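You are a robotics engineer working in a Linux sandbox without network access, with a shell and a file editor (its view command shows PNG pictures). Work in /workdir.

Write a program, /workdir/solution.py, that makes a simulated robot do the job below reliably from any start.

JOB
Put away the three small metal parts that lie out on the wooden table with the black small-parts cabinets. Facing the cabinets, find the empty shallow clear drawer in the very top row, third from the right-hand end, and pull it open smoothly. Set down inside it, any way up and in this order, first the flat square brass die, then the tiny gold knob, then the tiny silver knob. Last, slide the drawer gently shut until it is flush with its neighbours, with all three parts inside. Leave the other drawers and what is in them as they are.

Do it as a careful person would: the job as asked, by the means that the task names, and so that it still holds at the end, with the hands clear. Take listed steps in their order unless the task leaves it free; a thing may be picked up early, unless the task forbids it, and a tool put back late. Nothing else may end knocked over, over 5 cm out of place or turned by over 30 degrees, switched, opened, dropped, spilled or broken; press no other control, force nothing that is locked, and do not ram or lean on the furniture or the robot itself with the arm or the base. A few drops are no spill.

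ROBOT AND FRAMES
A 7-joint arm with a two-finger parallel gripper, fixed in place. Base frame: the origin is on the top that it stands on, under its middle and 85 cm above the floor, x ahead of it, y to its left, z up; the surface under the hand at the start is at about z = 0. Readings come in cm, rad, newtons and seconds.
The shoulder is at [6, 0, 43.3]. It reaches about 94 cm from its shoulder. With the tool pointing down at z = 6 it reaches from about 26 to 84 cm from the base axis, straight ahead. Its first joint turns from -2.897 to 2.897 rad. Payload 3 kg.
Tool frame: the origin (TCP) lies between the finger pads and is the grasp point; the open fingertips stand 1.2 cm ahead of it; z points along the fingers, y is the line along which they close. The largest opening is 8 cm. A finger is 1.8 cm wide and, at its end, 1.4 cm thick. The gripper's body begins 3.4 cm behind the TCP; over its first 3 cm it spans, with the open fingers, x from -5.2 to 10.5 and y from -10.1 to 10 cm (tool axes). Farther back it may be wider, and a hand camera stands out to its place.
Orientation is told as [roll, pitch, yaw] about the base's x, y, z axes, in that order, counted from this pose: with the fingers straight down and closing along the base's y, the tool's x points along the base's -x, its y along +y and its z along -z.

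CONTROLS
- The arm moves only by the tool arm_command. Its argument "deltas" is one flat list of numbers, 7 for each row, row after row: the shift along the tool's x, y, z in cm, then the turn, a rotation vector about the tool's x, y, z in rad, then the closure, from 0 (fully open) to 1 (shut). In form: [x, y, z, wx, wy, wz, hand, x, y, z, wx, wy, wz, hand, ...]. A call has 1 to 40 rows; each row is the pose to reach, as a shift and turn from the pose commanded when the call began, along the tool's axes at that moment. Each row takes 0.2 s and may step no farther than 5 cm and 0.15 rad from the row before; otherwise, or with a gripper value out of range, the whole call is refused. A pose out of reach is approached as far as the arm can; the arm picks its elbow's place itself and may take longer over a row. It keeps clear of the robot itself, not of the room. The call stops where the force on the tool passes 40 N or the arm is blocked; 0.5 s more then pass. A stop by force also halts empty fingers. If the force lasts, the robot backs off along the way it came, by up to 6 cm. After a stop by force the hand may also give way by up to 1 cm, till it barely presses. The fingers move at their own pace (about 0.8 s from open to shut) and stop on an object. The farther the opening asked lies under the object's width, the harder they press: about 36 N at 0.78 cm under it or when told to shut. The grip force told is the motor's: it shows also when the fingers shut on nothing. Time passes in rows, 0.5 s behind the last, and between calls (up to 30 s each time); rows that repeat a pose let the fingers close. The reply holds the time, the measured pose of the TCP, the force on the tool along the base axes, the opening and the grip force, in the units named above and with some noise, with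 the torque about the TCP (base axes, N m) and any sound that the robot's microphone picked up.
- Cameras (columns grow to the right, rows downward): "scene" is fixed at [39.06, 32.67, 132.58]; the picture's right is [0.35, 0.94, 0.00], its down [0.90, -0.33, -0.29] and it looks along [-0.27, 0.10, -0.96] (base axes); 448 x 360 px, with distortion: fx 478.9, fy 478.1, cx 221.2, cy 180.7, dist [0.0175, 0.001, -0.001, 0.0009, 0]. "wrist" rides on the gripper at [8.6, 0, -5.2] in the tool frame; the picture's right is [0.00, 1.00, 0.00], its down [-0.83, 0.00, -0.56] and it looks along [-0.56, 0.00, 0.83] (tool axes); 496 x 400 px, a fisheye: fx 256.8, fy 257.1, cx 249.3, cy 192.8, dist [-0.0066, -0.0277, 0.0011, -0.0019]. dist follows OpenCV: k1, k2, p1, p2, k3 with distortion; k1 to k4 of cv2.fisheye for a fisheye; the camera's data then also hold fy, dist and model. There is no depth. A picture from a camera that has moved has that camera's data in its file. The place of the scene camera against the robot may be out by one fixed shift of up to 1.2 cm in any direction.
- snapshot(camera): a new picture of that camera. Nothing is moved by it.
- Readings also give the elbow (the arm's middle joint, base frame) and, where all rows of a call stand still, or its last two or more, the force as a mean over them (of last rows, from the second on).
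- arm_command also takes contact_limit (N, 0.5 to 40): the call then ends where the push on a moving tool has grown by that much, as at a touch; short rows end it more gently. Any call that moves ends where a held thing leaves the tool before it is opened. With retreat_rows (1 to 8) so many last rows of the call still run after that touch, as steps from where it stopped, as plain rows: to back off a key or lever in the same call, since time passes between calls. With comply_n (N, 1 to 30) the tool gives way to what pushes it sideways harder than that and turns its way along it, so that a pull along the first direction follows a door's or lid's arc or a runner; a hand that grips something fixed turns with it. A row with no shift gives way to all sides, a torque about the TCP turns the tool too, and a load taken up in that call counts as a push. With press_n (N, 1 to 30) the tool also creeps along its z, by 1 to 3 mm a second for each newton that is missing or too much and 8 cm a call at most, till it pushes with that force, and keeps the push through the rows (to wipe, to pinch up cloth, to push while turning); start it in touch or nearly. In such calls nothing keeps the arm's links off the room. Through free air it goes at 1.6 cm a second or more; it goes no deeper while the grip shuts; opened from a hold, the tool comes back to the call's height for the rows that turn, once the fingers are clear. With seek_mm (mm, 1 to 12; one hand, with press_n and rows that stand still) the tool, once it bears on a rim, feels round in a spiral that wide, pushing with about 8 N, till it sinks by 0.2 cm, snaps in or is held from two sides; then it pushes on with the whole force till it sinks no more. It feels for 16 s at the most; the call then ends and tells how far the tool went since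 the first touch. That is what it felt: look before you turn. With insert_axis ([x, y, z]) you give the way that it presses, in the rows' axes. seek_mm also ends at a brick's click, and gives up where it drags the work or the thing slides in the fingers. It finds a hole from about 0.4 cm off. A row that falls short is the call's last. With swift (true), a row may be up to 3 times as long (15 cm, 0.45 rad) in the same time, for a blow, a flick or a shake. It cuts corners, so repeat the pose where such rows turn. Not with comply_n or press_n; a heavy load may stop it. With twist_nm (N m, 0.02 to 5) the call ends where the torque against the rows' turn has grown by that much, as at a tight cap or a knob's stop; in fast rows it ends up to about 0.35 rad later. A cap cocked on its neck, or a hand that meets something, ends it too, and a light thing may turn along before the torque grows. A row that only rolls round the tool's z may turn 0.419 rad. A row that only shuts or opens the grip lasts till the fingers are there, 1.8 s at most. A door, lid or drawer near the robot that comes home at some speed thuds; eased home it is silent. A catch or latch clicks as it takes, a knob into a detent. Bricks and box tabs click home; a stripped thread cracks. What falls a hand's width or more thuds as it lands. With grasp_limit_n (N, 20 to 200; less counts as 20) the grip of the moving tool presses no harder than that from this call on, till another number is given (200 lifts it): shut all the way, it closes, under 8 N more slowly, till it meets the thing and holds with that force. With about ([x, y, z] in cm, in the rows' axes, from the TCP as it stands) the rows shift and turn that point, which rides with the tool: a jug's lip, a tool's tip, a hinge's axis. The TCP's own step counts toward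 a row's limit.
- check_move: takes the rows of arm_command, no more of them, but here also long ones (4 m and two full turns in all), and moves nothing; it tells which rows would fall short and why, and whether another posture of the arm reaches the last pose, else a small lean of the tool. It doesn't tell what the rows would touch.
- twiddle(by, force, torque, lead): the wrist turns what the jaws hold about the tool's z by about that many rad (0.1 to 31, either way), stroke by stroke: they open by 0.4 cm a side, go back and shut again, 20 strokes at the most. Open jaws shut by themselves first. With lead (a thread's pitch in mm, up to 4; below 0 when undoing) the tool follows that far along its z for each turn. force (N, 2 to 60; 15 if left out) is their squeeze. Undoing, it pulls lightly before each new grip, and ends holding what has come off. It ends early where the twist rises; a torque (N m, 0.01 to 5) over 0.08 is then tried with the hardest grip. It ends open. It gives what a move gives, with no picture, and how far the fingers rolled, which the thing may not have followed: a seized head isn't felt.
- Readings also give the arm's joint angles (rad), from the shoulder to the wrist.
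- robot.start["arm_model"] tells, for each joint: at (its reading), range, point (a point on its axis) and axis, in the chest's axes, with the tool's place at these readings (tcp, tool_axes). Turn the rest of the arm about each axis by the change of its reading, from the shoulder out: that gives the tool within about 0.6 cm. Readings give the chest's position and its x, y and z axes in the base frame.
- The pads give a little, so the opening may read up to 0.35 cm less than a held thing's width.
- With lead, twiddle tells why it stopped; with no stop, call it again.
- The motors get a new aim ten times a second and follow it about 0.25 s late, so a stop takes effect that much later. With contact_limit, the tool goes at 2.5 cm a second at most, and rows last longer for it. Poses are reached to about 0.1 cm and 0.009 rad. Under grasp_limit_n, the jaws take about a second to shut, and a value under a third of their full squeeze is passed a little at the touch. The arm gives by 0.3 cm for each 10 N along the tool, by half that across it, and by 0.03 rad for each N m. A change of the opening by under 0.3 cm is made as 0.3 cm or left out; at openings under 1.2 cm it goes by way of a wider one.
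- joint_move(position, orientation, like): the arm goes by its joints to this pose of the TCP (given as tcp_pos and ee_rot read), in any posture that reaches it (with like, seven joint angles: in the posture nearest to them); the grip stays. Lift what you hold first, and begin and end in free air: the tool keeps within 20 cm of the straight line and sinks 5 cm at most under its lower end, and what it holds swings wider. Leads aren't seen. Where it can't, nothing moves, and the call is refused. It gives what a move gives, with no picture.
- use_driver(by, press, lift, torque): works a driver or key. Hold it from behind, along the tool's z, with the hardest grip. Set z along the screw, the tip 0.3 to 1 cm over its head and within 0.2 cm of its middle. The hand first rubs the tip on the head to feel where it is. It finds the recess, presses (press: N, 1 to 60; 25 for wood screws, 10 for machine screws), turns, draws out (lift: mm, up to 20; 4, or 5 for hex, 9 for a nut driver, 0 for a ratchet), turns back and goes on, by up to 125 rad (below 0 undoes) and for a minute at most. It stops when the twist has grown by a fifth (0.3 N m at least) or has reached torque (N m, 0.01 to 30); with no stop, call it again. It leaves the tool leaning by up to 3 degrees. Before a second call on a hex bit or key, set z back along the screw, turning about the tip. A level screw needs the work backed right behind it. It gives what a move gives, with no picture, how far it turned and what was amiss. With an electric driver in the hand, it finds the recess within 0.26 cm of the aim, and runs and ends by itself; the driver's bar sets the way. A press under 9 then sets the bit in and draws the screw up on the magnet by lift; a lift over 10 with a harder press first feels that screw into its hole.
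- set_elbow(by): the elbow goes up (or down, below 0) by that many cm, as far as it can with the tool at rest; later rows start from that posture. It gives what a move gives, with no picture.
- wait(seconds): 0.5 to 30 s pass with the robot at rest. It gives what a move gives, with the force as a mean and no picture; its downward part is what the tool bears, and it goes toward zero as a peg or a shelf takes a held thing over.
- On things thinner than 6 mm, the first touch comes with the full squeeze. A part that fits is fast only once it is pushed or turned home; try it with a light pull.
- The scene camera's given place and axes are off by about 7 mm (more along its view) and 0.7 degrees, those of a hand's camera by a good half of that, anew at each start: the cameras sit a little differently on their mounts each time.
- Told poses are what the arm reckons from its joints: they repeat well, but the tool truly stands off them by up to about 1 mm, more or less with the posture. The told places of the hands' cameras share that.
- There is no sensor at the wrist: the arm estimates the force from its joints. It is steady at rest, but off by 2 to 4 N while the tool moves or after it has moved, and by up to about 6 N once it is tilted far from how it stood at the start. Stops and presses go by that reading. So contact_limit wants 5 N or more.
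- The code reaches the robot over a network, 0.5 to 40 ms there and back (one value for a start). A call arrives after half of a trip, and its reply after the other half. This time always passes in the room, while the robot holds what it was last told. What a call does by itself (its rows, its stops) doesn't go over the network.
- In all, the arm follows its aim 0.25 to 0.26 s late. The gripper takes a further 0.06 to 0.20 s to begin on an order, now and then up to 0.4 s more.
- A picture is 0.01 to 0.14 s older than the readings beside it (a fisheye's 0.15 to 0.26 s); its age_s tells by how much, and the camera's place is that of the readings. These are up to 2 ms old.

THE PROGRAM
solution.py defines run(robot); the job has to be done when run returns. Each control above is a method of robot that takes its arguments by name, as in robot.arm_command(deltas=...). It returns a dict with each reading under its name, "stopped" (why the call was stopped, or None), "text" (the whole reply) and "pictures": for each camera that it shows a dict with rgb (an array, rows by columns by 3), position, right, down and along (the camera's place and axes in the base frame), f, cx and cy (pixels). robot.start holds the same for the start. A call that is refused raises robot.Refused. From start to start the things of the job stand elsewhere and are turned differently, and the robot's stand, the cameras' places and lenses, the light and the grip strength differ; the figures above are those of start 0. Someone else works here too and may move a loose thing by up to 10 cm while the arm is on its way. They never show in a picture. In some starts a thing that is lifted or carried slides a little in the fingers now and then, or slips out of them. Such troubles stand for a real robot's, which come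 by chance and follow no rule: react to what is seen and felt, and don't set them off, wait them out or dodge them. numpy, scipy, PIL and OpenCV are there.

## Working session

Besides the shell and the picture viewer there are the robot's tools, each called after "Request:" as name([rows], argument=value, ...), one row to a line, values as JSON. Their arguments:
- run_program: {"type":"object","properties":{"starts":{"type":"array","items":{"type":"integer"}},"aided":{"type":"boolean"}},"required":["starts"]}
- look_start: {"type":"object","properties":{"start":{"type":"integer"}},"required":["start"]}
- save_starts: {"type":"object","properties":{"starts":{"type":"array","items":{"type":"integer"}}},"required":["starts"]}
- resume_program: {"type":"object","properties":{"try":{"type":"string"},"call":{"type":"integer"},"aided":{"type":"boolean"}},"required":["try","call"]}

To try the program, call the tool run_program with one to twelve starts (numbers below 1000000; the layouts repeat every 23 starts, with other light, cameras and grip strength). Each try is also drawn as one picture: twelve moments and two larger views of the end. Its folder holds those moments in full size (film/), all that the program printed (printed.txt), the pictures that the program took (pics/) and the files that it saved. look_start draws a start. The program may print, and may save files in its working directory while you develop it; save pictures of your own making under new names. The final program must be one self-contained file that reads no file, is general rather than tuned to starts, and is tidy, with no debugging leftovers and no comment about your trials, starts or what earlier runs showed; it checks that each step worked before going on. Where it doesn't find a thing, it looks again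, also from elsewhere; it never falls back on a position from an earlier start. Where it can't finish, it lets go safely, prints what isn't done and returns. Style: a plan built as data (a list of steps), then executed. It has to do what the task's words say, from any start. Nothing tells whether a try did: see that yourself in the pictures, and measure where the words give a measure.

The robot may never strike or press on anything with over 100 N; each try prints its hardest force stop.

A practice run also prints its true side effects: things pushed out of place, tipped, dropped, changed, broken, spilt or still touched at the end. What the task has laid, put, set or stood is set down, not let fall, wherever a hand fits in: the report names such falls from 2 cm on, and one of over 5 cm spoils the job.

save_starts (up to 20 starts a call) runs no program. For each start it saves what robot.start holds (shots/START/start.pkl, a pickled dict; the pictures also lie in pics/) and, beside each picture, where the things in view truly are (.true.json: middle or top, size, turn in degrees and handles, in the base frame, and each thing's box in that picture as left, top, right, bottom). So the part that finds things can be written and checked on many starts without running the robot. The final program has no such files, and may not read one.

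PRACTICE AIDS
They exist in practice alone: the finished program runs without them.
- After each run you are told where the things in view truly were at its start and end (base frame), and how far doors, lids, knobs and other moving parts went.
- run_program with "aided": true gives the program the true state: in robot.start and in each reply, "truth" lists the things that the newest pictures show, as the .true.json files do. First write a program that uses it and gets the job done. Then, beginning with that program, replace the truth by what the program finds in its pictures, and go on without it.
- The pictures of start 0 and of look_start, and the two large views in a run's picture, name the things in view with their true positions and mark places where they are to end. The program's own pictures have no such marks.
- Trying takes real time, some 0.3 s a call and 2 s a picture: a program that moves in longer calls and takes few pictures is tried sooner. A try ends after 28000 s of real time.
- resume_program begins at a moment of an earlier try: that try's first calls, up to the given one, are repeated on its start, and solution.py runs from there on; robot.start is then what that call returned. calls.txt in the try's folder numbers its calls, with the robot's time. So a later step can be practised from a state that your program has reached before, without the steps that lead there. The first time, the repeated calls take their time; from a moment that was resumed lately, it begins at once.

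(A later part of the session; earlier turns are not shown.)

```bash
cd /workdir; sed -n 1,420p src/h_job.py
```

```text
# ---------------------------------------------------------------- the job

# Places of the hand camera in the cabinet frame: eye, target, and what may be at the picture's top.
FRONT_VIEWS = [((14, -22, 55), (5, 0, 42), (UP, UP - RIGHT)),
               ((14, -24, 40), (4, 0, 34), (-RIGHT, RIGHT, UP - RIGHT))]
TABLE_VIEWS = [((12, -17, 38), (9, -7, 8), (-RIGHT, -RIGHT - INWARD, INWARD)),
               ((8, -27, 36), (6, -25, 0), (-INWARD, -INWARD - RIGHT, RIGHT - INWARD)),
               ((20, -32, 30), (11, -30, 0), (-RIGHT, -RIGHT - INWARD, INWARD - RIGHT))]
SPARE_VIEWS = [((14, -38, 34), (14, -32, 0), (INWARD, RIGHT, INWARD - RIGHT)),
               ((-6, -30, 30), (-14, -28, 0), (-RIGHT, INWARD, -INWARD)),
               ((-16, -16, 34), (-24, -12, 0), (-RIGHT, -INWARD, INWARD))]
STRADDLE = 6.8              # opening of the fingers round the drawer's tab
LANE = 19                   # how far from a part another can be in the way of a level hand
FREE_DEPTH = 11.4           # how far out from the cabinet things pass behind the open drawer's front
DRAWER_SPOTS = {"die": 5.3, "gold": 10.5, "silver": 8.5}
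NAMES = {"die": "brass die", "gold": "gold knob", "silver": "silver knob"}

# A part in the hand: the grasp and the TCP's height with which it rests on the table, its middle in
# the tool's axes, and from where to where it reaches along the tool's x.
Hold = collections.namedtuple("Hold", "part grasp height offset span")


class Job:
    def __init__(self, robot):
        self.robot = robot
        self.arm = Arm(robot)
        self.cabinet = None
        self.mount = np.zeros(6)
        self.shots = []         # hand pictures that show the drawers' fronts
        self.overviews = []     # views of the whole table
        self.seen = {}          # the parts on the table, as they were last seen
        self.clues = {}         # where to look first for a part that is not in `seen`
        self.mirages = {kind: [] for kind in NAMES}  # places where a part seemed to lie but did not
        self.handled = set()    # the parts that have been touched, and so may lie any way up
        self.stowed = []
        self.held = None
        self.inspection = None  # the posture for looking into the drawer
        self.contents = None    # how the drawer's floor last looked from there

    # ----- looking

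    def use_frame(self, cabinet):
        self.cabinet = self.arm.planner.cabinet = cabinet

    def look_from(self, eye, target, tops):
        """A hand picture and the posture that it was taken in, or None if the place is out of reach."""
        frame = self.cabinet
        options = [(0.4 * i, [viewpoint(frame.to_base(eye), frame.to_base(target), frame.axes @ top)], None)
                   for i, top in enumerate(tops)]
        if self.arm.take_up(options, self.arm.planner.margin):
            return self.arm.snapshot(), self.arm.q
        return None

    def table_view(self, shot, q):
        return TableView(Picture(shot, self.mount), q, self.cabinet)

    def refit(self):
        cabinet, mount, agreeing = locate_exactly(self.cabinet, self.shots, self.mount)
        print("refit", cabinet.pose, mount, agreeing)  # DEBUG
        if agreeing >= 40:
            self.use_frame(cabinet)
            self.mount = mount
        return agreeing >= 40

    def find_cabinets(self):
        arm = self.arm
        views = [(Picture(self.robot.start["pictures"][camera]), arm.q) for camera in ("scene", "wrist")]
        for swing in (0.7, -1.4, None):
            cabinet, gain = locate_roughly(views)
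            if gain > 0.15:
                break
            if swing is None:
                raise Trouble("the cabinets are not in sight")
            arm.glide(arm.position + 3 * UP, turn(swing * UP) @ arm.axes, contact_limit=10)
            views = [(Picture(arm.snapshot(camera)), arm.q) for camera in ("scene", "wrist")]
        arm.planner = Planner(cabinet, self.seen)
        self.use_frame(cabinet)
        arm.set_fingers(8)
        for place in FRONT_VIEWS:
            look = self.look_from(*place)
            if look:
                self.shots.append(look[0])
                views.append((Picture(look[0]), look[1]))
                self.use_frame(locate_roughly(views[1:])[0])
                arm.planner.margin = 2.5
        if not self.shots:
            raise Trouble("the cabinets' front cannot be looked at")

    def survey(self):
        """Look the table over; the same pictures fix the cabinets' place and the camera's mount."""
        looks = []
        for count, place in enumerate(TABLE_VIEWS + SPARE_VIEWS, 1):
            look = self.look_from(*place)
            if look:
                looks.append(look)
                self.shots.append(look[0])
            if count >= len(TABLE_VIEWS) and looks and self.refit():
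                break
        else:
            raise Trouble("the grid of drawers is not recognised")
        self.overviews = [self.table_view(*look) for look in looks]
        for kind in NAMES:
            self.record(self.seek(self.overviews, kind, 0.3))
        print("seen", self.seen)  # DEBUG

    def record(self, part):
        """Note where a part lies, and forget any other that was thought to lie there."""
        if part:
            for other in list(self.seen.values()):
                if apart(other, part) < 1.3:
                    del self.seen[other.kind]
            self.seen[part.kind] = part
        return part

    def seek(self, views, kind, least, earlier=None, ignored=()):
        """A part's pose in these views, away from the other parts that could be mistaken for it."""
        taken = [(part.centre, 3.3 if other == "die" else 2.6 if kind == "die" else 1.4)
                 for other, part in self.seen.items() if other not in (kind, "silver")]
        return spot(views, kind, least, [*taken, *ignored], kind in self.handled, earlier)

    def peek(self, point, heading):
        """A place from which the hand camera sees a point under the stand's rim."""
        ahead = turn(np.radians(heading) * UP)[:, 0]
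        eye, target = self.cabinet.to_local([point - 24 * ahead + 18.5 * UP, point - 13 * ahead])
        return eye, target, [ahead @ self.cabinet.axes]

    def lookouts(self, clue):
        """Places to seek a part from, beginning with a close look at the clue."""
        under_stand = [self.peek(np.array([x, y, 0]), heading)
                       for x, y, heading in ((9, 12, 180), (10, -5, 180), (2, -10, 90), (2, 17, 270))]
        places = TABLE_VIEWS[1:] + under_stand + SPARE_VIEWS + TABLE_VIEWS[:1]
        if clue is None:
            return places
        clue = clue * (1, 1, 0)
        depths = [PLATE[1, 0] - clue[0], clue[1] - PLATE[0, 1], PLATE[1, 1] - clue[1]]
        if min(depths) > -4:
            return [self.peek(clue, RIM_HEADINGS[np.argmin(depths)])] + places
        x, y, _ = target = self.cabinet.to_local(clue)
        return [((x, min(y, -14), 28), target, (-RIGHT, -INWARD, INWARD))] + places

    def locate(self, kind):
        """A part's pose on the table. One that has not been seen is sought from one place after another."""
        if kind in self.seen:
            return self.seen[kind]
        if kind != "die" and not self.stowed:
            self.locate("die")  # or a corner of it might be taken for a knob
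        self.arm.set_fingers(8)
        views = []
        for place in self.lookouts(self.clues.pop(kind, None)):
            look = self.look_from(*place)
            if look:
                views.append(self.table_view(*look))
                if self.record(self.seek(views[-1:], kind, 0.35, ignored=self.mirages[kind])):
                    print("found", len(views), self.seen[kind])  # DEBUG
                    return self.seen[kind]
        if not views or not self.record(self.seek(views, kind, 0.15)):
            raise Trouble("the %s is nowhere in sight" % NAMES[kind])
        print("found faintly", self.seen[kind])  # DEBUG
        return self.seen[kind]

    def look_again(self, kind):
        self.clues[kind] = self.seen.pop(kind).centre
        return self.locate(kind)

    def look_closely(self, expected):
        """See how a part lies just before it is taken, and whether another has come to lie beside it."""
        view = self.table_view(self.arm.snapshot(), self.arm.q)
        self.clues[expected.kind] = self.seen.pop(expected.kind).centre
        others = list(self.seen.values())
        part = self.record(self.seek([view], expected.kind, 0.3, expected))
        if part is None:
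            self.mirages[expected.kind].append((expected.centre, 1.2))
            return None
        for earlier in others:
            other = self.seek([view], earlier.kind, 0.45, earlier)
            if other and 1.3 < apart(other, part) < 10 and apart(other, earlier) < 12:
                print("beside", other)  # DEBUG
                self.record(other)
        return part

    def drawer_gained(self):
        """Look into the drawer, and tell whether it shows something that it did not show last time."""
        arm, before = self.arm, self.contents
        arm.set_fingers(max(arm.width, 4))
        if self.inspection is None or not arm.travel(self.inspection):
            ways = [((0, -4.9, 63.5), tool_axes(270, 0)), ((0, -4.9, 66), tool_axes(270, 15)),
                    ((4, -6, 64), tool_axes(180, 15))]
            if not arm.take_up([(2 * i, self.cabinet.poses([way]), None) for i, way in enumerate(ways)]):
                raise Trouble("the drawer cannot be looked into")
            self.inspection = arm.q
        self.contents = drawer_floor(Picture(arm.snapshot(), self.mount), self.cabinet)
        print("changed", before is not None and changed_area(before, self.contents))  # DEBUG
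        return before is not None and changed_area(before, self.contents) > 0.3

    # ----- the drawer

    def front_pose(self, pitch, out):
        """The fingertips astride the tab and touching the front of a drawer that stands `out` cm out."""
        angle = np.radians(pitch)
        reach = FINGER_TIP * np.cos(angle) + FINGER_HALF * np.sin(angle)
        height = TAB_HEIGHT + 0.6 * np.sin(angle)
        return self.cabinet.poses([((0, -reach - out, height), tool_axes(90, 90 - pitch))])[0]

    def face_drawer(self, begin, end):
        """Stand before the drawer's front so that it can be slid from `begin` to `end`. Gives the pitch."""
        options = []
        for pitch in (20, 30, 45, 55):
            (first, axes), (last, _) = self.front_pose(pitch, begin), self.front_pose(pitch, end)
            poses = [(p, axes) for p in (first - 6.5 * axes[:, 2], first, last, last - 6.5 * axes[:, 2])]
            options.append((0.015 * abs(pitch - 20), poses, pitch))
        reached = self.arm.take_up(options)
        if not reached:
            raise Trouble("the drawer is out of reach")
        return reached[1]

    def feel_front(self, pitch):
        """Creep on until the drawer's front stops the fingertips. Gives how far out it stands."""
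        arm = self.arm
        for _ in range(3):
            arm.glide(*self.front_pose(pitch, -0.7), speed=0.4, contact_limit=7)
            out = (self.front_pose(pitch, 0)[0] - arm.position) @ self.cabinet.axes[:, 1]
            print("feel", out, arm.stopped, arm.force)  # DEBUG
            if arm.stopped and out < 0.45:
                break
        return out

    def open_drawer(self):
        arm = self.arm
        if arm.planner.drawer_out:
            self.shut_drawer()
        arm.set_fingers(8)
        pitch = self.face_drawer(0, DRAWER_TRAVEL)
        self.shots.append(arm.snapshot())
        self.refit()
        arm.closure = 1 - STRADDLE / 8
        arm.glide(*self.front_pose(pitch, 2.4))
        if not arm.glide(*self.front_pose(pitch, 0.55), speed=2, contact_limit=8):
            raise Trouble("the fingers do not fit round the drawer's tab")
        out = self.feel_front(pitch)
        if abs(out) > 0.6:
            raise Trouble("the drawer's front is not where it was seen")
        self.use_frame(self.cabinet.shifted(-out * INWARD))
        arm.glide(*self.front_pose(pitch, 0.2), speed=1)
        before = arm.position
        arm.set_fingers(0, grasp_limit_n=40)
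        print("tab", arm.width, arm.force @ self.cabinet.axes, self.cabinet.to_local(arm.position))  # DEBUG
        if abs(arm.width - TAB_WIDTH) > 0.45:
            raise Trouble("the drawer's tab is not in the grip")
        # The grip has drawn the hand to the tab's true middle; the aim follows, so as not to pull askew.
        sideways = self.cabinet.axes[:, 0]
        arm.glide(arm.position + (arm.position - before) @ sideways * sideways)
        self.use_frame(self.cabinet.shifted(self.cabinet.to_local(arm.position) * RIGHT))
        arm.planner.drawer_out = True
        pulled = arm.glide(*self.front_pose(pitch, DRAWER_TRAVEL + 0.2), speed=3.5, eased=True)
        print("pulled", arm.width, arm.force @ self.cabinet.axes, self.cabinet.to_local(arm.position))  # DEBUG
        if not pulled or abs(arm.width - TAB_WIDTH) > 0.45:
            raise Trouble("the drawer did not come out")
        arm.set_fingers(STRADDLE)
        arm.glide(arm.position - 6.5 * arm.axes[:, 2], eased=True)
        self.drawer_gained()

    def shut_drawer(self):
        arm = self.arm
        arm.set_fingers(STRADDLE)
        pitch = self.face_drawer(DRAWER_TRAVEL, 0)
        arm.glide(*self.front_pose(pitch, DRAWER_TRAVEL + 2.4))
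        arm.glide(*self.front_pose(pitch, DRAWER_TRAVEL + 0.3), speed=2, contact_limit=10)
        if not arm.glide(*self.front_pose(pitch, 0.9), speed=3, eased=True) and arm.stopped:
            raise Trouble("the drawer is stuck")
        out = self.feel_front(pitch)
        arm.glide(*self.front_pose(pitch, max(out, 0) + 2.2), speed=3)
        arm.glide(arm.position - 7 * arm.axes[:, 2])
        if out > 0.2:
            raise Trouble("the drawer stands out by %.1f cm" % out)
        arm.planner.drawer_out = False

    # ----- taking parts up and setting them down

    def options_for(self, part, grasps, least_gap=0.3):
        others = [other for other in self.seen.values() if other.kind != part.kind]
        return grasp_options(part, grasps, self.cabinet, others, least_gap)

    def pick_up(self, kind, grasps_for):
        """Go to the part, look at it closely and lift it. Tells whether it is in the hand."""
        arm = self.arm
        arm.set_fingers(8)
        for _ in range(4):
            expected = self.seen[kind]
            reached = arm.take_up(self.options_for(expected, grasps_for(expected)))
            if not reached:
                return False
            part, grasp = self.look_closely(expected), reached[1]
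            print("close", grasp, part)  # DEBUG
            if part is None:
                return False
            if abs(part.centre[2] - expected.centre[2]) > 0.1:
                continue
            twist = 0 if part.angle is None else (part.angle - expected.angle + 45) % 90 - 45
            if kind == "die" or grasp.tilt < LOW_TILT:
                grasp = grasp._replace(heading=grasp.heading + twist)
            if apart(part, expected) < 1.3 and abs(twist) < 12 and self.options_for(part, [(0, grasp)], 0.24):
                break
        else:
            return False
        sweep = part.centre * (1, 1, 0) + np.outer([-3.5, -2.9, 2.9, 3.5], tool_axes(grasp.heading, 0)[:, 1])
        look, passing, (position, axes) = grasp_poses(part, grasp, 0.25 if part.view.bare(sweep) else 0.45)
        self.clues[kind] = self.seen.pop(kind).centre
        self.handled.add(kind)
        arm.closure = 1 - APPROACH_OPENING[kind] / 8
        arm.glide(*passing, eased=True)
        if arm.glide(position, axes, speed=2, contact_limit=8):
            arm.set_fingers(0, grasp_limit_n=200)
        print("grip", arm.width, arm.stopped, arm.position, position)  # DEBUG
        (low, high), width = HELD_WIDTH[kind], arm.width
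        if low < width < high and arm.closure == 1:
            across = (np.vstack(solids(part, arm.position)) - arm.position) @ arm.axes[:, 0]
            self.held = Hold(part, grasp, arm.position[2], (part.centre - arm.position) @ arm.axes,
                             np.array([across.min(), across.max()]))
        else:
            if width < 0.4:
                self.mirages[kind].append((part.centre, 1.2))
            arm.set_fingers(APPROACH_OPENING[kind])
        arm.glide(*passing, speed=4, eased=True)
        arm.glide(*look, eased=True)
        print("lift", arm.width, arm.stopped)  # DEBUG
        if self.holding() and arm.width < width - 0.08:  # it is working its way out of the fingers
            self.put_on_table()
        return self.holding()

    def holding(self):
        """Whether the part that was taken is still in the hand."""
        if self.held and self.arm.dropped():
            print("dropped at", self.arm.position)  # DEBUG
            self.clues[self.held.part.kind] = self.arm.position
            self.held = None
        return self.held is not None

    def lower(self, position, axes):
        """Take the held part down until it bears on something. A touch high up is tried again."""
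        arm = self.arm
        arm.glide(position + 2.5 * UP, axes, speed=2.5, contact_limit=7)
        for _ in range(2):
            if self.holding() and arm.position[2] > position[2] + 1.2:
                arm.glide(position, axes, speed=0.8, contact_limit=6)
        print("lowered", arm.position - position, arm.width, arm.stopped)  # DEBUG

    def release(self, opening):
        self.arm.set_fingers(opening)
        self.held = None

    def in_a_lane(self, place):
        """Whether a thing at this place could be in the hand's way to a part near the robot's stand."""
        return any(np.linalg.norm(place - part.centre) < LANE and stand_distance(part.centre) < 8
                   for part in self.seen.values())

    def put_on_table(self):
        """Set the held part down on a free place in the open, the way that its hold tells."""
        arm, held = self.arm, self.held
        axes = tool_axes(0, held.grasp.tilt, held.grasp.skew)
        position = -axes @ held.offset * (1, 1, 0) + held.height * UP
        moves = [(position + lift * UP, axes) for lift in (6, 0)]
        places = self.cabinet.to_base(list(itertools.product(range(-40, 24, 4), range(-30, -15, 4), [0])))
        places = [place for place in places if 30 < np.linalg.norm(place) < 60
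                  and all(np.linalg.norm(place - part.centre) > 9 for part in self.seen.values())
                  and all(view.bare(place + np.c_[4 * circle(8), np.zeros(8)]) for view in self.overviews)]
        places.sort(key=lambda place: np.linalg.norm(place - arm.position) + 100 * self.in_a_lane(place))
        options = []
        for (rank, place), heading in itertools.product(enumerate(places[:12:2]), np.arange(8) * np.pi / 4):
            poses = Frame(*place[:2], heading).poses(moves)
            if path_gap(poses, 6, self.cabinet, self.seen.values()) > 1:
                twist = np.linalg.norm(rotvec_of(arm.axes.T @ poses[0][1]))
                options.append((0.4 * rank + 0.5 * twist, poses, place))
        reached = arm.take_up(options)
        if not self.holding():
            return
        if not reached:
            raise Trouble("there is no free place on the table for the %s" % NAMES[held.part.kind])
        (above, down), self.clues[held.part.kind] = reached
        self.lower(*down)
        self.release(APPROACH_OPENING[held.part.kind])
        arm.glide(*above, eased=True)

    def move_aside(self, kind, grasps_for):
        if self.pick_up(kind, grasps_for):
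            self.put_on_table()

    # ----- parts under the robot's stand

    def make_rake(self):
        """Take the die so that it sticks out past the fingertips; for that it is first stood on its edge."""
        for _ in range(5):
            if on_edge(self.locate("die")):
                if self.pick_up("die", rake_grasps):
                    self.held = self.held._replace(grasp=Grasp(0, 60), height=3.3)
                    return True
            elif self.pick_up("die", low_grasps):
                tilt = self.held.grasp.tilt - 90
                height = DIE_HALF + 0.05 - (tool_axes(0, tilt) @ self.held.offset)[2]
                self.held = self.held._replace(grasp=Grasp(0, tilt), height=height)
                self.put_on_table()
            elif "die" in self.seen:
                self.move_aside("die", usual_grasps)
        return False

    def rake_out(self, kind, press):
        arm, knob = self.arm, self.seen[kind]
        if not self.make_rake():
            return
        others = [part for part in self.seen.values() if part is not knob]
        reached = arm.take_up(rake_options(knob, press, self.cabinet, others))
        print("rake", reached and reached[0][3])  # DEBUG
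        if reached and self.holding():
            self.handled.add(kind)
            for pose, speed in zip(reached[0][1:], (6, 2, 0.6, 2.5, 4, 6)):
                arm.glide(*pose, speed=speed)
                print("  at", arm.position, pose[0], arm.force)  # DEBUG
        if self.holding():
            self.put_on_table()
```

```bash
cd /workdir; sed -n 420,530p src/h_job.py; cat src/c_plan.py
```

```text
            self.put_on_table()

    def within_reach(self, part):
        return bool(self.options_for(part, usual_grasps(part)))

    def bring_out(self, kind):
        """See to it that a part can be gripped from above: move it into the open, or its neighbours away."""
        pinches = shifts = strokes = 0
        while not (self.within_reach(self.locate(kind)) or self.within_reach(self.look_again(kind))):
            part = self.seen[kind]
            others = sorted((other for other in self.seen.values() if other is not part), key=lambda o: apart(o, part))
            neighbours = [other for other in others if apart(other, part) < LANE and self.within_reach(other)]
            grippable = grasp_options(part, usual_grasps(part) + low_grasps(part), self.cabinet, [])
            rakeable = (strokes < 4 and kind != "die" and not self.stowed
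                        and rake_options(part, 0, self.cabinet, [other for other in others if other.kind != "die"]))
            if pinches < 3 and self.options_for(part, low_grasps(part)):
                pinches += 1
                self.move_aside(kind, low_grasps)
            elif shifts < 3 and neighbours and (grippable or not rakeable):
                shifts += 1
                self.move_aside(neighbours[0].kind, usual_grasps)
            elif rakeable:
                strokes += 1
                self.rake_out(kind, 0.08 * strokes - 0.04)
            else:
                raise Trouble("the %s lies out of the hand's reach" % NAMES[kind])

    # ----- into the drawer

    def drop_off_options(self):
        """Poses above and in the drawer. The die lies across it, and the fingers close along it."""
        kind, span = self.held.part.kind, self.held.span
        depth = DRAWER_SPOTS[kind]
        if kind == "die":
            ways = [(0, (0, -depth, 56.4), tool_axes(180, 0, -4)), (0.2, (0, -depth, 56.4), tool_axes(0, 0, 4))]
        else:
            ways = [(cost, (0, -min(depth - out.mean(), FREE_DEPTH - max(*out, FINGER_HALF)), height),
                     tool_axes(heading, 0))
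                    for cost, heading, height, out in ((0, 270, 55.8, span), (0.8, 90, 56.1, -span))]
        return [(cost, self.cabinet.poses([(place + 9 * UP, axes), (place, axes)]), None)
                for cost, place, axes in ways]

    def put_in_drawer(self):
        """Carry the held part to the drawer and set it down there."""
        arm = self.arm
        reached = arm.take_up(self.drop_off_options())
        print("carried", arm.width, arm.stopped)  # DEBUG
        if not self.holding():
            return
        if not reached:
            raise Trouble("there is no way to carry the %s to the drawer" % NAMES[self.held.part.kind])
        above, down = reached[0]
        self.lower(*down)
        if not self.holding() or arm.position[2] < down[0][2] + 1.9:
            self.release(max(arm.width + 0.7, 2.1))
        arm.glide(*above, eased=True)
        if self.holding():
            self.put_on_table()

    def put_away(self, kind):
        for _ in range(6):
            self.bring_out(kind)
            if self.pick_up(kind, usual_grasps):
                self.put_in_drawer()
                if self.drawer_gained():
                    self.stowed.append(kind)
                    return
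        raise Trouble("the %s could not be got into the drawer" % NAMES[kind])

    def let_go(self):
        """Leave the hand empty and clear of whatever it was at."""
        arm = self.arm
        try:
            if self.holding():
                self.put_on_table()
            elif arm.planner:
                arm.set_fingers(min(arm.width + 1.2, 8))
                arm.glide(arm.position - 6 * arm.axes[:, 2], contact_limit=10)
        except (Trouble, self.robot.Refused) as trouble:
            print("The hand could not be freed: %s." % trouble)


Step = collections.namedtuple("Step", "name action arguments tries")

PLAN = [
    Step("find the cabinets", Job.find_cabinets, (), 1),
    Step("look the table over", Job.survey, (), 2),
    Step("make sure that the gold knob is within reach", Job.bring_out, ("gold",), 2),
    Step("make sure that the silver knob is within reach", Job.bring_out, ("silver",), 2),
    Step("pull the drawer open", Job.open_drawer, (), 3),
    Step("put the brass die into the drawer", Job.put_away, ("die",), 2),
    Step("put the gold knob into the drawer", Job.put_away, ("gold",), 2),
    Step("put the silver knob into the drawer", Job.put_away, ("silver",), 2),
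    Step("slide the drawer shut", Job.shut_drawer, (), 3),
]


def run(robot):
    job = Job(robot)
    for done, step in enumerate(PLAN):
        for _ in range(step.tries):
            try:
                step.action(job, *step.arguments)
                break
            except (Trouble, robot.Refused) as trouble:
                print("Could not %s: %s." % (step.name, trouble))
                job.let_go()
        else:
            print("Not done: %s." % "; ".join(left.name for left in PLAN[done:]))
            return
    print("The three parts are in the drawer, and it is shut.")


# ---------------------------------------------------------------- planning

JOINT_WEIGHT = np.array([1.5, 1.5, 1.2, 1.2, 0.7, 0.7, 0.5])
LINK_GAP = BALL_LINK[None] - BALL_LINK[:, None]
SELF_PAIRS = np.nonzero((LINK_GAP >= 4) | ((BALL_LINK[:, None] == 4) & (BALL_RADIUS < 2.45)[None]))


class Planner:
    """Finds postures and joint-space routes that keep the arm off the room and off itself."""

    def __init__(self, cabinet, parts):
        self.cabinet = cabinet
        self.parts = parts
        self.drawer_out = False
        self.carrying = False
        self.margin = 4.0
        self.rng = np.random.default_rng(1)

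    def boxes(self, parts_anywhere):
        boxes = [*CABINETS, *SURROUNDINGS, TABLE + [[0, 0, 0], [0, 0, 2.3 * parts_anywhere]]]
        boxes += [self.cabinet.to_local(part.centre) + [[-2] * 3, [2] * 3] for part in self.parts.values()]
        if self.drawer_out:
            boxes.append([[-4.6, -DRAWER_TRAVEL - 2, DRAWER_FLOOR - 0.6], [4.6, 0, DRAWER_RIM + 0.3]])
        return np.array(boxes)

    def gaps(self, q, with_hand=True):
        """For each posture, the gaps from each ball to each obstacle and to the other balls."""
        centres = ball_centres(q)
        boxes = self.boxes(with_hand)
        to_boxes = box_distance(self.cabinet.to_local(centres)[:, :, None], boxes[:, 0], boxes[:, 1])
        outer = np.dstack([to_boxes, np.where(BALL_LINK > 2, stand_distance(centres), np.inf)]) - BALL_RADIUS[:, None]
        a, b = SELF_PAIRS
        own = np.linalg.norm(centres[:, a] - centres[:, b], axis=2) - BALL_RADIUS[a] - BALL_RADIUS[b]
        if not with_hand:
            outer, own = outer[:, ARM_BALLS], own[:, ARM_BALLS[b]]
        return np.hstack([*outer.transpose(2, 0, 1), own + max(self.margin - 2, 0)])

    def clearance(self, q, with_hand=True):
        return self.gaps(q, with_hand).min(1)

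    def room(self, q):
        """The gaps to keep on a journey; a carried part also has to stay over the table."""
        if not self.carrying:
            return self.gaps(q)
        tcp = self.cabinet.to_local(tool_pose(q)[0])[:, :2]
        return np.c_[self.gaps(q), -0.4 * box_distance(tcp, TABLE[0, :2], TABLE[1, :2])]

    def postures(self, poses, now, hand_gap=0.5):
        """Postures at the first pose from which the arm can glide through the others, as (cost, q)."""
        seeds = np.vstack([now, now + self.rng.normal(0, 0.5, (15, 7)),
                           self.rng.uniform(JOINT_LOW, JOINT_HIGH, (32, 7))])
        first, ok = solve_postures(*poses[0], seeds, margin=0.25)
        if ok.sum() < 4:
            first, ok = solve_postures(*poses[0], np.vstack([first, seeds]), margin=0.1)
        first = first[ok]
        first = first[self.clearance(first) > hand_gap]
        return self.ranked(first, poses, now) if len(first) else []

    def ranked(self, first, poses, now):
        """Those of the postures from which the arm can glide through the poses, cheapest first."""
        q, gap, worst_step = first, self.clearance(first, False), np.zeros(len(first))
        slack = np.minimum(q - JOINT_LOW, JOINT_HIGH - q).min(1)
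        for begin, end in zip(poses, poses[1:]):
            for pose in poses_between(begin, end, 2.0, 0.12):
                following, ok = solve_postures(*pose, q, rounds=8)
                worst_step = np.maximum(worst_step, abs(following - q).max(1))
                q = following
                gap = np.where(ok, np.minimum(gap, self.clearance(q, False)), -1)
                slack = np.minimum(slack, np.minimum(q - JOINT_LOW, JOINT_HIGH - q).min(1))
        swivel = abs(np.sin(first[:, 1]) * np.sin(first[:, 2]))  # the arm does not keep to an elbow far aside
        cost = (0.35 * np.linalg.norm((first - now) * JOINT_WEIGHT, axis=1) + 2 * worst_step
                + 4 * np.maximum(swivel - 0.4, 0) + 0.4 * np.maximum(4 - gap, 0) + 6 * np.maximum(0.25 - slack, 0))
        good = (gap > 0.5) & (slack > 0.05) & (worst_step < 0.35)
        return sorted(zip(cost[good], first[good]), key=lambda item: item[0])

    def route(self, start, goal):
        """Postures to pass on the way to the goal, or None. A gap's margin tapers toward an end where it is tight."""
        ends = np.array([start, goal])
        gaps = self.room(ends)
        end_gaps = np.maximum(gaps.min(1, keepdims=True), np.minimum(gaps, gaps / 2)) - 0.3

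        def safe(q):
            away = np.linalg.norm((q[:, None] - ends) * JOINT_WEIGHT, axis=2, keepdims=True)
            return (self.room(q) >= np.minimum(self.margin, (end_gaps + 4 * away).min(1))).all(1)

        def passable(a, b):
            return safe(np.linspace(a, b, int(np.linalg.norm((b - a) * JOINT_WEIGHT) / 0.05) + 2)).all()

        if passable(start, goal):
            return [goal]
        for spread in (0.25, 0.5, 0.9):
            nodes = start + self.rng.random((600, 1)) * (goal - start) + self.rng.normal(0, spread, (600, 7))
            nodes = np.clip(nodes, JOINT_LOW + 0.15, JOINT_HIGH - 0.15)
            nodes = np.vstack([ends, nodes[safe(nodes)][:120]])
            length = np.linalg.norm((nodes[:, None] - nodes) * JOINT_WEIGHT, axis=2)
            length = length ** 1.3 + 0.3
            known = set()
            for _ in range(250):
                total, before = dijkstra(length, indices=0, return_predecessors=True)
                if np.isinf(total[1]):
                    break
                path = [1]
                while path[0]:
                    path.insert(0, before[path[0]])
                for a, b in zip(path, path[1:]):
                    if (a, b) not in known and not passable(nodes[a], nodes[b]):
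                        length[a, b] = length[b, a] = np.inf
                        break
                    known.add((a, b))
                else:
                    route = [start]
                    while len(path) > 1:
                        far = next(i for i in range(len(path) - 1, 0, -1)
                                   if i == 1 or passable(route[-1], nodes[path[i]]))
                        path = path[far:]
                        route.append(nodes[path[0]])
                    return route[1:]
        return None


def poses_between(begin, end, step, angle):
    (p0, r0), (p1, r1) = begin, end
    rotvec = rotvec_of(r0.T @ r1)
    count = int(max(np.linalg.norm(p1 - p0) / step, np.linalg.norm(rotvec) / angle)) + 1
    return [(p0 + t * (p1 - p0), r0 @ turn(t * rotvec)) for t in np.arange(1, count + 1) / count]


# ---------------------------------------------------------------- moving

class Arm:
    """The robot's controls in terms of base-frame poses, with the latest readings."""

    def __init__(self, robot):
        self.robot = robot
        self.planner = None
        self.note(robot.start)
        self.closure = float(np.clip(1 - self.width / 8, 0, 1))

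    def note(self, reply):
        self.position = np.array(reply["tcp_pos"], float)
        self.axes = Rotation.from_euler("xyz", reply["ee_rot"]).as_matrix() @ TOOL_DOWN
        self.q = np.array(reply["joint angles"], float)
        self.width = reply["width"]
        self.force = np.array(reply["ft_force"], float)
        self.stopped = reply.get("stopped")

    def rest(self, seconds=0.5):
        self.note(self.robot.wait(seconds=seconds))

    def dropped(self):
        """Whether the fingers have been told to grip and have shut on nothing."""
        if self.closure == 1 and self.stopped:
            self.rest(1.0)
        return self.closure == 1 and self.width < 0.4

    def stands_at(self, position, axes):
        return np.linalg.norm(self.position - position) < 0.7 and np.linalg.norm(rotvec_of(self.axes.T @ axes)) < 0.03

    def snapshot(self, camera="wrist"):
        self.rest()
        return self.robot.snapshot(camera=camera)["pictures"][camera]

    def glide(self, position, axes=None, speed=6.0, eased=False, **options):
        """Move the tool in a straight line at `speed` cm/s. Tells whether it arrived."""
        axes = self.axes if axes is None else axes
        shift, rotvec = (position - self.position) @ self.axes, rotvec_of(self.axes.T @ axes)
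        rows = max(np.linalg.norm(shift) / (0.2 * speed), np.linalg.norm(rotvec) / 0.07) * (1.5 if eased else 1)
        count = min(int(rows) + 1, 40)
        share = np.arange(1, count + 1) / count
        if eased:
            share = share ** 2 * (3 - 2 * share)
        deltas = np.c_[share[:, None] * np.r_[shift, rotvec], np.full(count, self.closure)]
        before = self.q  # DEBUG
        self.note(self.robot.arm_command(deltas=deltas.ravel().tolist(), **options))
        swing = self.q - solve_postures(self.position, self.axes, before, margin=0)[0][0]  # DEBUG
        if abs(swing).max() > 0.15: print("swing", swing, self.position)  # DEBUG
        return not self.stopped and np.linalg.norm(self.position - position) < 0.4

    def has_room(self, poses):
        """Whether the arm would pass these poses with a little room to spare from the robot's own stand.

        The controller keeps the hand off the stand, and on the very limit it swings the elbow far out to do so.
        """
        path = []
        for position, axes in poses:
            for nudge in 0.52 * unit([UP, axes[:, 2] * (1, 1, 0) + 1e-3 * UP, axes[:, 1], -axes[:, 1]]):
                path += [(position, axes), (position + nudge, axes)]
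        rows = [[*(position - self.position) @ self.axes, *rotvec_of(self.axes.T @ axes), self.closure]
                for position, axes in path]
        return "robot's body" not in self.robot.check_move(deltas=np.ravel(rows).tolist())["text"]

    def set_fingers(self, opening, **options):
        self.closure = float(np.clip(1 - opening / 8, 0, 1))
        self.note(self.robot.arm_command(deltas=([0.0] * 6 + [self.closure]) * 2, **options))

    def hop(self, q):
        position, axes = tool_pose(q)
        angles = Rotation.from_matrix(axes @ TOOL_DOWN).as_euler("xyz")
        try:
            self.note(self.robot.joint_move(position=position.tolist(), orientation=angles.tolist(),
                                            like=q.tolist()))
        except self.robot.Refused as why:
            print("refused", why)  # DEBUG
            return False
        if abs(self.q - q).max() > 0.1: print("mismatch", q, self.q - q)  # DEBUG
        open("hops.txt", "a").write(" ".join(str(round(v, 3)) for v in (*q, *self.q)) + "\n")  # DEBUG
        return not self.stopped and abs(self.q - q).max() < 0.15

    def travel(self, goal):
        """Go to a posture through free air, in short joint moves. Tells whether it arrived."""
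        self.planner.carrying = self.closure == 1
        for _ in range(3):
            route = self.planner.route(self.q, goal)
            if route is None:
                return False
            hops = [q for a, b in zip([self.q] + route, route)
                    for q in np.linspace(a, b, int(abs((b - a) * JOINT_WEIGHT).max() / 0.8) + 2)[1:]]
            for q in hops:
                arrived = self.hop(q)
                if self.dropped():
                    return False
                if not arrived:
                    break
            else:
                return True
        return False

    def take_up(self, options, hand_gap=0.5):
        """Go to the first pose of the cheapest feasible option, each being (cost, poses, tag).

        Returns that option's poses and tag, or None if none can be reached.
        """
        choices = []
        for extra, poses, tag in sorted(options, key=lambda option: option[0]):
            if choices and extra + 0.5 > choices[0][0]:
                break
            choices += [(extra + cost, q, poses, tag)
                        for cost, q in self.planner.postures(poses, self.q, hand_gap)[:3]]
            choices.sort(key=lambda choice: choice[0])
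        for _, q, poses, tag in choices[:6]:
            arrived = self.travel(q)
            if self.dropped():
                break
            if arrived or self.stands_at(*poses[0]) and self.planner.ranked(self.q[None], poses, self.q):
                return poses, tag
        return None
```

```bash
cd /workdir; cat src/f_parts.py; cat dev/mk.sh dev/x.sh dev/short.sh dev/dbg.py
```

```text
# ---------------------------------------------------------------- finding the parts

DIE_HALF, DIE_THICKNESS = 2.0, 1.2
KNOB_RADIUS, BALL_HEIGHT = 0.75, 1.45
YELLOWNESS = {"die": 1, "gold": 1, "silver": -1}
LEAST_SCORE = {"die": 0.5, "gold": 0.5, "silver": 0.35}

# `centre` is the middle of the die or of a knob's ball. `angle` is the direction of a level
# side of the die, the direction of a lying knob's foot, or None for a standing knob. `score` tells
# how well that outline fits in `view`.
Part = collections.namedtuple("Part", "kind centre angle score view")


def on_edge(part):
    return part.kind == "die" and part.centre[2] > DIE_THICKNESS


def apart(part, other):
    return np.linalg.norm(part.centre - other.centre)


def foot_of(knob):
    return -UP if knob.angle is None else turn(np.radians(knob.angle) * UP)[:, 0]


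def circle(count):
    angles = np.arange(count) * 2 * np.pi / count
    return np.c_[np.cos(angles), np.sin(angles)]


def disc(centre, normal, radius):
    first = unit(np.cross(normal, (0.3, 0.5, 0.1)))
    return centre + radius * circle(20) @ np.array([first, np.cross(normal, first)])


def solids(part, eye):
    """Point sets whose outlines together make the outline of the part as seen from `eye`."""
    if part.kind == "die":
        sides = (DIE_HALF, DIE_THICKNESS / 2, DIE_HALF) if on_edge(part) else (DIE_HALF, DIE_HALF, DIE_THICKNESS / 2)
        corners = np.array(list(itertools.product((-1, 1), repeat=3))) * sides
        return [part.centre + corners @ turn(np.radians(part.angle) * UP).T]
    foot = foot_of(part)
    return [disc(part.centre, unit(part.centre - eye), KNOB_RADIUS),
            np.vstack([disc(part.centre + depth * foot, foot, radius) for depth, radius in ((1.45, 0.72), (0.8, 0.32))])]


def read_pixels(image, pixels):
    flat = pixels.reshape(-1, pixels.shape[-2], 2).astype(np.float32)
    values = [cv2.remap(image, part[..., 0], part[..., 1], cv2.INTER_LINEAR, borderMode=cv2.BORDER_REPLICATE)
              for part in np.array_split(flat, len(flat) // 30000 + 1)]
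    return np.concatenate(values).reshape(pixels.shape[:-1] + image.shape[2:])


class TableView:
    """A hand picture of the table, in terms of how each pixel differs from the wood.

    `looks` holds two channels: yellowness beyond that of equally bright wood, and brightness.
    """

    def __init__(self, picture, q, cabinet):
        self.picture, self.q, self.cabinet = picture, q, cabinet
        rgb = cv2.GaussianBlur(picture.rgb.astype(np.float32), (0, 0), 0.7)
        light = rgb[..., :2].mean(2)
        yellow = (light - rgb[..., 2]) / (light + 12)
        pixels = np.indices(light.shape[::-1]).T[::2, ::2]
        table = self.sees(picture.at_height(pixels.reshape(-1, 2), 0.0)).reshape(pixels.shape[:2])
        self.table = cv2.resize(table.astype(np.float32), light.shape[::-1])
        x, y = pixels[table].T
        tint = np.median(yellow)
        if len(x) > 200:
            wood = np.c_[light[y, x], yellow[y, x]][yellow[y, x] > 0.6 * np.percentile(yellow[y, x], 70)]
            curve = [np.median(group, 0) for group in np.array_split(wood[wood[:, 0].argsort()], 8)]
            tint = np.interp(light, *np.transpose(curve))
        self.looks = np.dstack([(yellow - tint) / 0.25, np.log(light + 12) / 0.9]).astype(np.float32)

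    def on_table(self, points):
        inside = box_distance(self.cabinet.to_local(points)[..., :2], TABLE[0, :2], TABLE[1, :2] * (1, 0)) < -0.3
        return inside & (np.hypot(points[..., 0], points[..., 1]) > POSTS[0][2])

    def sees(self, points):
        """Whether points are in plain view, with the table behind them."""
        eye = self.picture.position
        behind = eye + (points - eye) * eye[2] / (eye[2] - points[:, 2:])
        seen = self.on_table(behind) & self.picture.shows(self.picture.project(points))
        seen[seen] = self.picture.past_robot(points[seen], self.q)
        return seen

    def standing_out(self, kind, centres):
        """How much a patch at each centre differs, as that part would, from nearly all of a ring around it."""
        if kind == "die":
            inner, outer = (self.picture.project(centres[:, None] + np.c_[ring, np.zeros(len(ring))])
                            for ring in (np.vstack([1.5 * circle(5), 0.6 * circle(7)]), 3.9 * circle(12)))
        else:
            pixels = self.picture.project(centres)[:, None]
            scale = self.picture.focal[0] / np.linalg.norm(centres - self.picture.position, axis=1)[:, None, None]
            inner = pixels + scale * np.vstack([0.5 * circle(8), 0.25 * circle(4)])
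            outer = pixels + scale * 1.9 * circle(12)
        patch = np.median(read_pixels(self.looks, inner), 1)[:, None]
        yellow, light = np.moveaxis(patch - read_pixels(cv2.blur(self.looks, (3, 3)), outer), -1, 0)
        sign = YELLOWNESS[kind]
        contrast = np.maximum(sign * yellow, 0) + 0.5 * abs(light) * (sign * patch[..., 0] > 0.15)
        backed = read_pixels(self.table, outer) > 0.5
        lowest = np.sort(np.where(backed, contrast, 9), 1)
        return np.where(backed.sum(1) > 8, lowest[:, 1:4].mean(1), lowest[:, :3].mean(1) * (backed.sum(1) > 4))

    def bare(self, points):
        """Whether the table is bare wood at all of these points that are in view."""
        points = points[self.sees(points)]
        return not len(points) or self.picture.sample(self.looks, points[None])[0, :, 0].min() > -0.25

    def golden(self, centre):
        """Whether a ball's brightest third is yellow. That of the silver knob, or of its shadow, is not."""
        scale = self.picture.focal[0] / np.linalg.norm(centre - self.picture.position)
        rings = np.vstack([0.15 * circle(4), 0.35 * circle(10), 0.55 * circle(16)])
        yellow, light = read_pixels(self.looks, self.picture.project(centre) + scale * rings).T
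        return np.median(yellow[light.argsort()[-10:]]) > 0.35

    def matched(self, part, reach):
        """The part shifted by up to `reach` to where its outline has the most contrast."""
        picture = self.picture
        scale = picture.focal[0] / np.linalg.norm(part.centre - picture.position)
        hulls = [cv2.convexHull(picture.project(solid).astype(np.float32))[:, 0]
                 for solid in solids(part, picture.position)]
        inner, outer = [], []
        for hull in hulls:
            loop = np.vstack([hull, hull[:1]])
            run = np.r_[0, np.linalg.norm(np.diff(loop, axis=0), axis=1).cumsum()]
            marks = np.linspace(0, run[-1], 36 if part.kind == "die" else 24, endpoint=False)
            before, after = (np.transpose([np.interp((marks + d) % run[-1], run, side) for side in loop.T])
                             for d in (-0.5, 0.5))
            outward = unit(after - before) @ [[0, -1], [1, 0]] * (1.2 + 0.05 * scale)
            for point, step in zip((before + after) / 2, outward):
                if all(cv2.pointPolygonTest(other, (point + step).tolist(), True) < -1 for other in hulls):
                    inner.append(point - step)
                    outer.append(point + step)
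        offsets = np.linspace(-reach, reach, 25) * scale
        shifts = np.stack(np.meshgrid(offsets, offsets), -1).reshape(-1, 1, 2)
        step = read_pixels(self.looks, inner + shifts) - read_pixels(self.looks, outer + shifts)
        yellow = YELLOWNESS[part.kind] * step[..., 0]
        score = np.tanh(np.maximum(yellow, -0.3 * yellow) + 0.8 * abs(step[..., 1])).mean(1)
        pixel = picture.project(part.centre) + shifts[score.argmax(), 0]
        return part._replace(centre=picture.at_height(pixel, part.centre[2]), score=score.max())

    def support(self, part):
        """A fitted pose's score, put right for what the view favours.

        A bare ball fits a lying knob's outline nearly as well as the whole knob does. On the other hand,
        a knob that lies with its foot toward the camera can be made to fit a standing one.
        """
        if part.kind == "die" or part.angle is None:
            return part.score
        feet_apart = np.cross(foot_of(part) + UP, unit(self.picture.position - part.centre))
        return part.score + np.interp(np.linalg.norm(feet_apart), (0.75, 0.95), (-0.08, 0.07))

    def fit(self, kind, near, witnesses, tumbled):
        """The exact pose of a part that shows near a point. Other views help to tell how a `tumbled` one lies."""
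        def overall_support(part):
            checks = [(view, 0.005 * np.linalg.norm(view.picture.position - near))
                      for view in witnesses if tumbled and view is not self]
            return self.support(part) + sum(view.support(view.matched(part, slack)) for view, slack in checks)

        if kind == "die":
            guesses = [(DIE_THICKNESS / 2, angle) for angle in range(0, 90, 6)]
            guesses += [(DIE_HALF, angle) for angle in range(0, 180, 9) if tumbled]
        else:
            guesses = [(BALL_HEIGHT, None)] + [(KNOB_RADIUS, angle) for angle in range(0, 360, 20) if tumbled]
        pixel = self.picture.project(near)
        parts = [Part(kind, self.picture.at_height(pixel, z), angle, 0, self) for z, angle in guesses]
        parts = [self.matched(self.matched(part, 2.0 if kind == "die" else 1.5), 0.15) for part in parts]
        best = max(parts, key=overall_support)
        angles = [None] if best.angle is None else best.angle + np.arange(-5, 6) * (1 if kind == "die" else 3)
        return max((self.matched(best._replace(angle=angle), 0.25) for angle in angles), key=lambda part: part.score)


def sightings(views, kind):
    """The likeliest places of a part on the table, as (strength, point), over all views that show them."""
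    height, step = (1.0, 0.5) if kind == "die" else (BALL_HEIGHT, 0.3)
    xs, ys = np.arange(TABLE[0, 0], TABLE[1, 0], step), np.arange(TABLE[0, 1], -1, step)
    grid = views[0].cabinet.to_base(np.stack(np.meshgrid(xs, ys, [height]), -1).reshape(-1, 3))
    total, weight = np.zeros((2, len(grid)))
    for view in views:
        distance = np.linalg.norm(grid - view.picture.position, axis=1)
        seen = distance < 60
        seen[seen] = view.sees(grid[seen])
        if seen.any():
            score = np.zeros(len(grid))
            score[seen] = view.standing_out(kind, grid[seen])
            share = seen * np.minimum(2, (35 / distance) ** 2)
            total += share * np.minimum(ndimage.maximum_filter(score.reshape(len(ys), -1), 3).ravel(), 1.5)
            weight += share
    strength = ndimage.uniform_filter((total / (weight + 0.3)).reshape(len(ys), -1), 3).ravel()
    found = []
    for _ in range(5):
        best = strength.argmax()
        found.append((strength[best], grid[best]))
        strength = strength * (np.linalg.norm(grid - grid[best], axis=1) > 2.5)
    return found


def spot(views, kind, least, ignored, tumbled, earlier):
    """The best-supported pose of a part in these views, leaving out the (point, radius) in `ignored`.

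    An `earlier` sighting counts in favour of its place, and its view serves as a second witness.
    """
    def free(point):
        return all(np.linalg.norm((point - place)[:2]) > radius for place, radius in ignored)

    best = None
    for strength, point in sightings(views, kind):
        showing = [view for view in views if view.sees(point[None])[0]]
        if 1.5 * strength < least or not showing or not free(point):
            continue
        known = earlier is not None and np.linalg.norm((earlier.centre - point)[:2]) < 1.6
        witnesses = [earlier.view] if known else showing[:3]
        part = max((view.fit(kind, point, witnesses, tumbled) for view in showing), key=lambda part: part.score)
        quality = strength * part.score * (1.5 if known else 1)
        if (part.score > LEAST_SCORE[kind] and quality > least and free(part.centre)
                and (kind != "gold" or part.view.golden(part.centre))):
            least, best = quality, part
    return best


def drawer_floor(picture, cabinet):
    """The floor of the open drawer as an image with pixels of 1 mm."""
    grid = np.stack(np.meshgrid(np.arange(-4, 4, 0.1), np.arange(-DRAWER_TRAVEL, -0.5, 0.1), [DRAWER_FLOOR + 0.9]), -1)
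    rgb = cv2.GaussianBlur(picture.rgb.astype(np.float32), (0, 0), 1.0)
    return picture.sample(rgb, cabinet.to_base(grid[:, :, 0]))


def changed_area(before, after):
    """The area (cm2) of the largest patch in which two images of the drawer's floor clearly differ."""
    after = after * np.median((before + 10) / (after + 10), (0, 1)).astype(np.float32)
    near = np.ones((3, 3), np.uint8)
    excess = np.maximum(after - cv2.dilate(before, near), cv2.erode(before, near) - after).max(2)
    changed = ndimage.binary_opening(excess > 0.12 * np.median(before) + 2, iterations=1)
    labels, _ = ndimage.label(ndimage.binary_dilation(changed, iterations=3))
    return 0.01 * np.bincount(labels[changed], minlength=1).max()
#!/bin/bash
# debug build: prints go to log.txt
cd /workdir
( cat src/*.py; cat dev/dbg.py ) > solution.py
python3 -m py_compile solution.py
#!/bin/bash
cd /workdir
( cat src/*.py; cat dev/dbg.py; cat dev/xbase.py; cat $1 ) > solution.py
python3 -m py_compile solution.py
#!/bin/bash
/workdir/dev/log.sh "$@" | grep -v "^refit\|^feel\|^tab\|^pulled\|^seen\|^carried\|^  at\|^     \|heard: click\|^changed F" | sed 's/Grasp(heading=//; s/skew=0, reach=0.5//; s/, view=//; s/angle=//; s/score=//; s/the commanded pose is now the measured one//; s/  */ /g' | cut -c1-120


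np.set_printoptions(precision=2, suppress=True, linewidth=200)
_print = print
_log = []
def print(*a):
    _log.append(" ".join(str(x) for x in a))
    open("log.txt", "w").write("\n".join(_log) + "\n")
    if _log[-1].startswith(("Could not", "Not done", "The ")): _print(_log[-1])
_snap = Arm.snapshot
def _snapshot(self, camera="wrist"):
    import pickle
    shot = _snap(self, camera)
    _shots.append((shot, self.q, self.width, len(_log)))
    pickle.dump(_shots, open("shots.pkl", "wb"))
    return shot
_shots = []
Arm.snapshot = _snapshot
_note = Arm.note
def _note2(self, reply):
    _note(self, reply)
    if self.stopped: print("  !", reply.get("clock"), self.stopped, self.position, self.width)
    if "heard" in reply.get("text", "") or "sound" in reply.get("text", ""): print("  ~", reply.get("clock"), [l for l in reply["text"].split("\n") if "heard" in l or "sound" in l])
Arm.note = _note2
TableView.__repr__ = lambda self: ""
```

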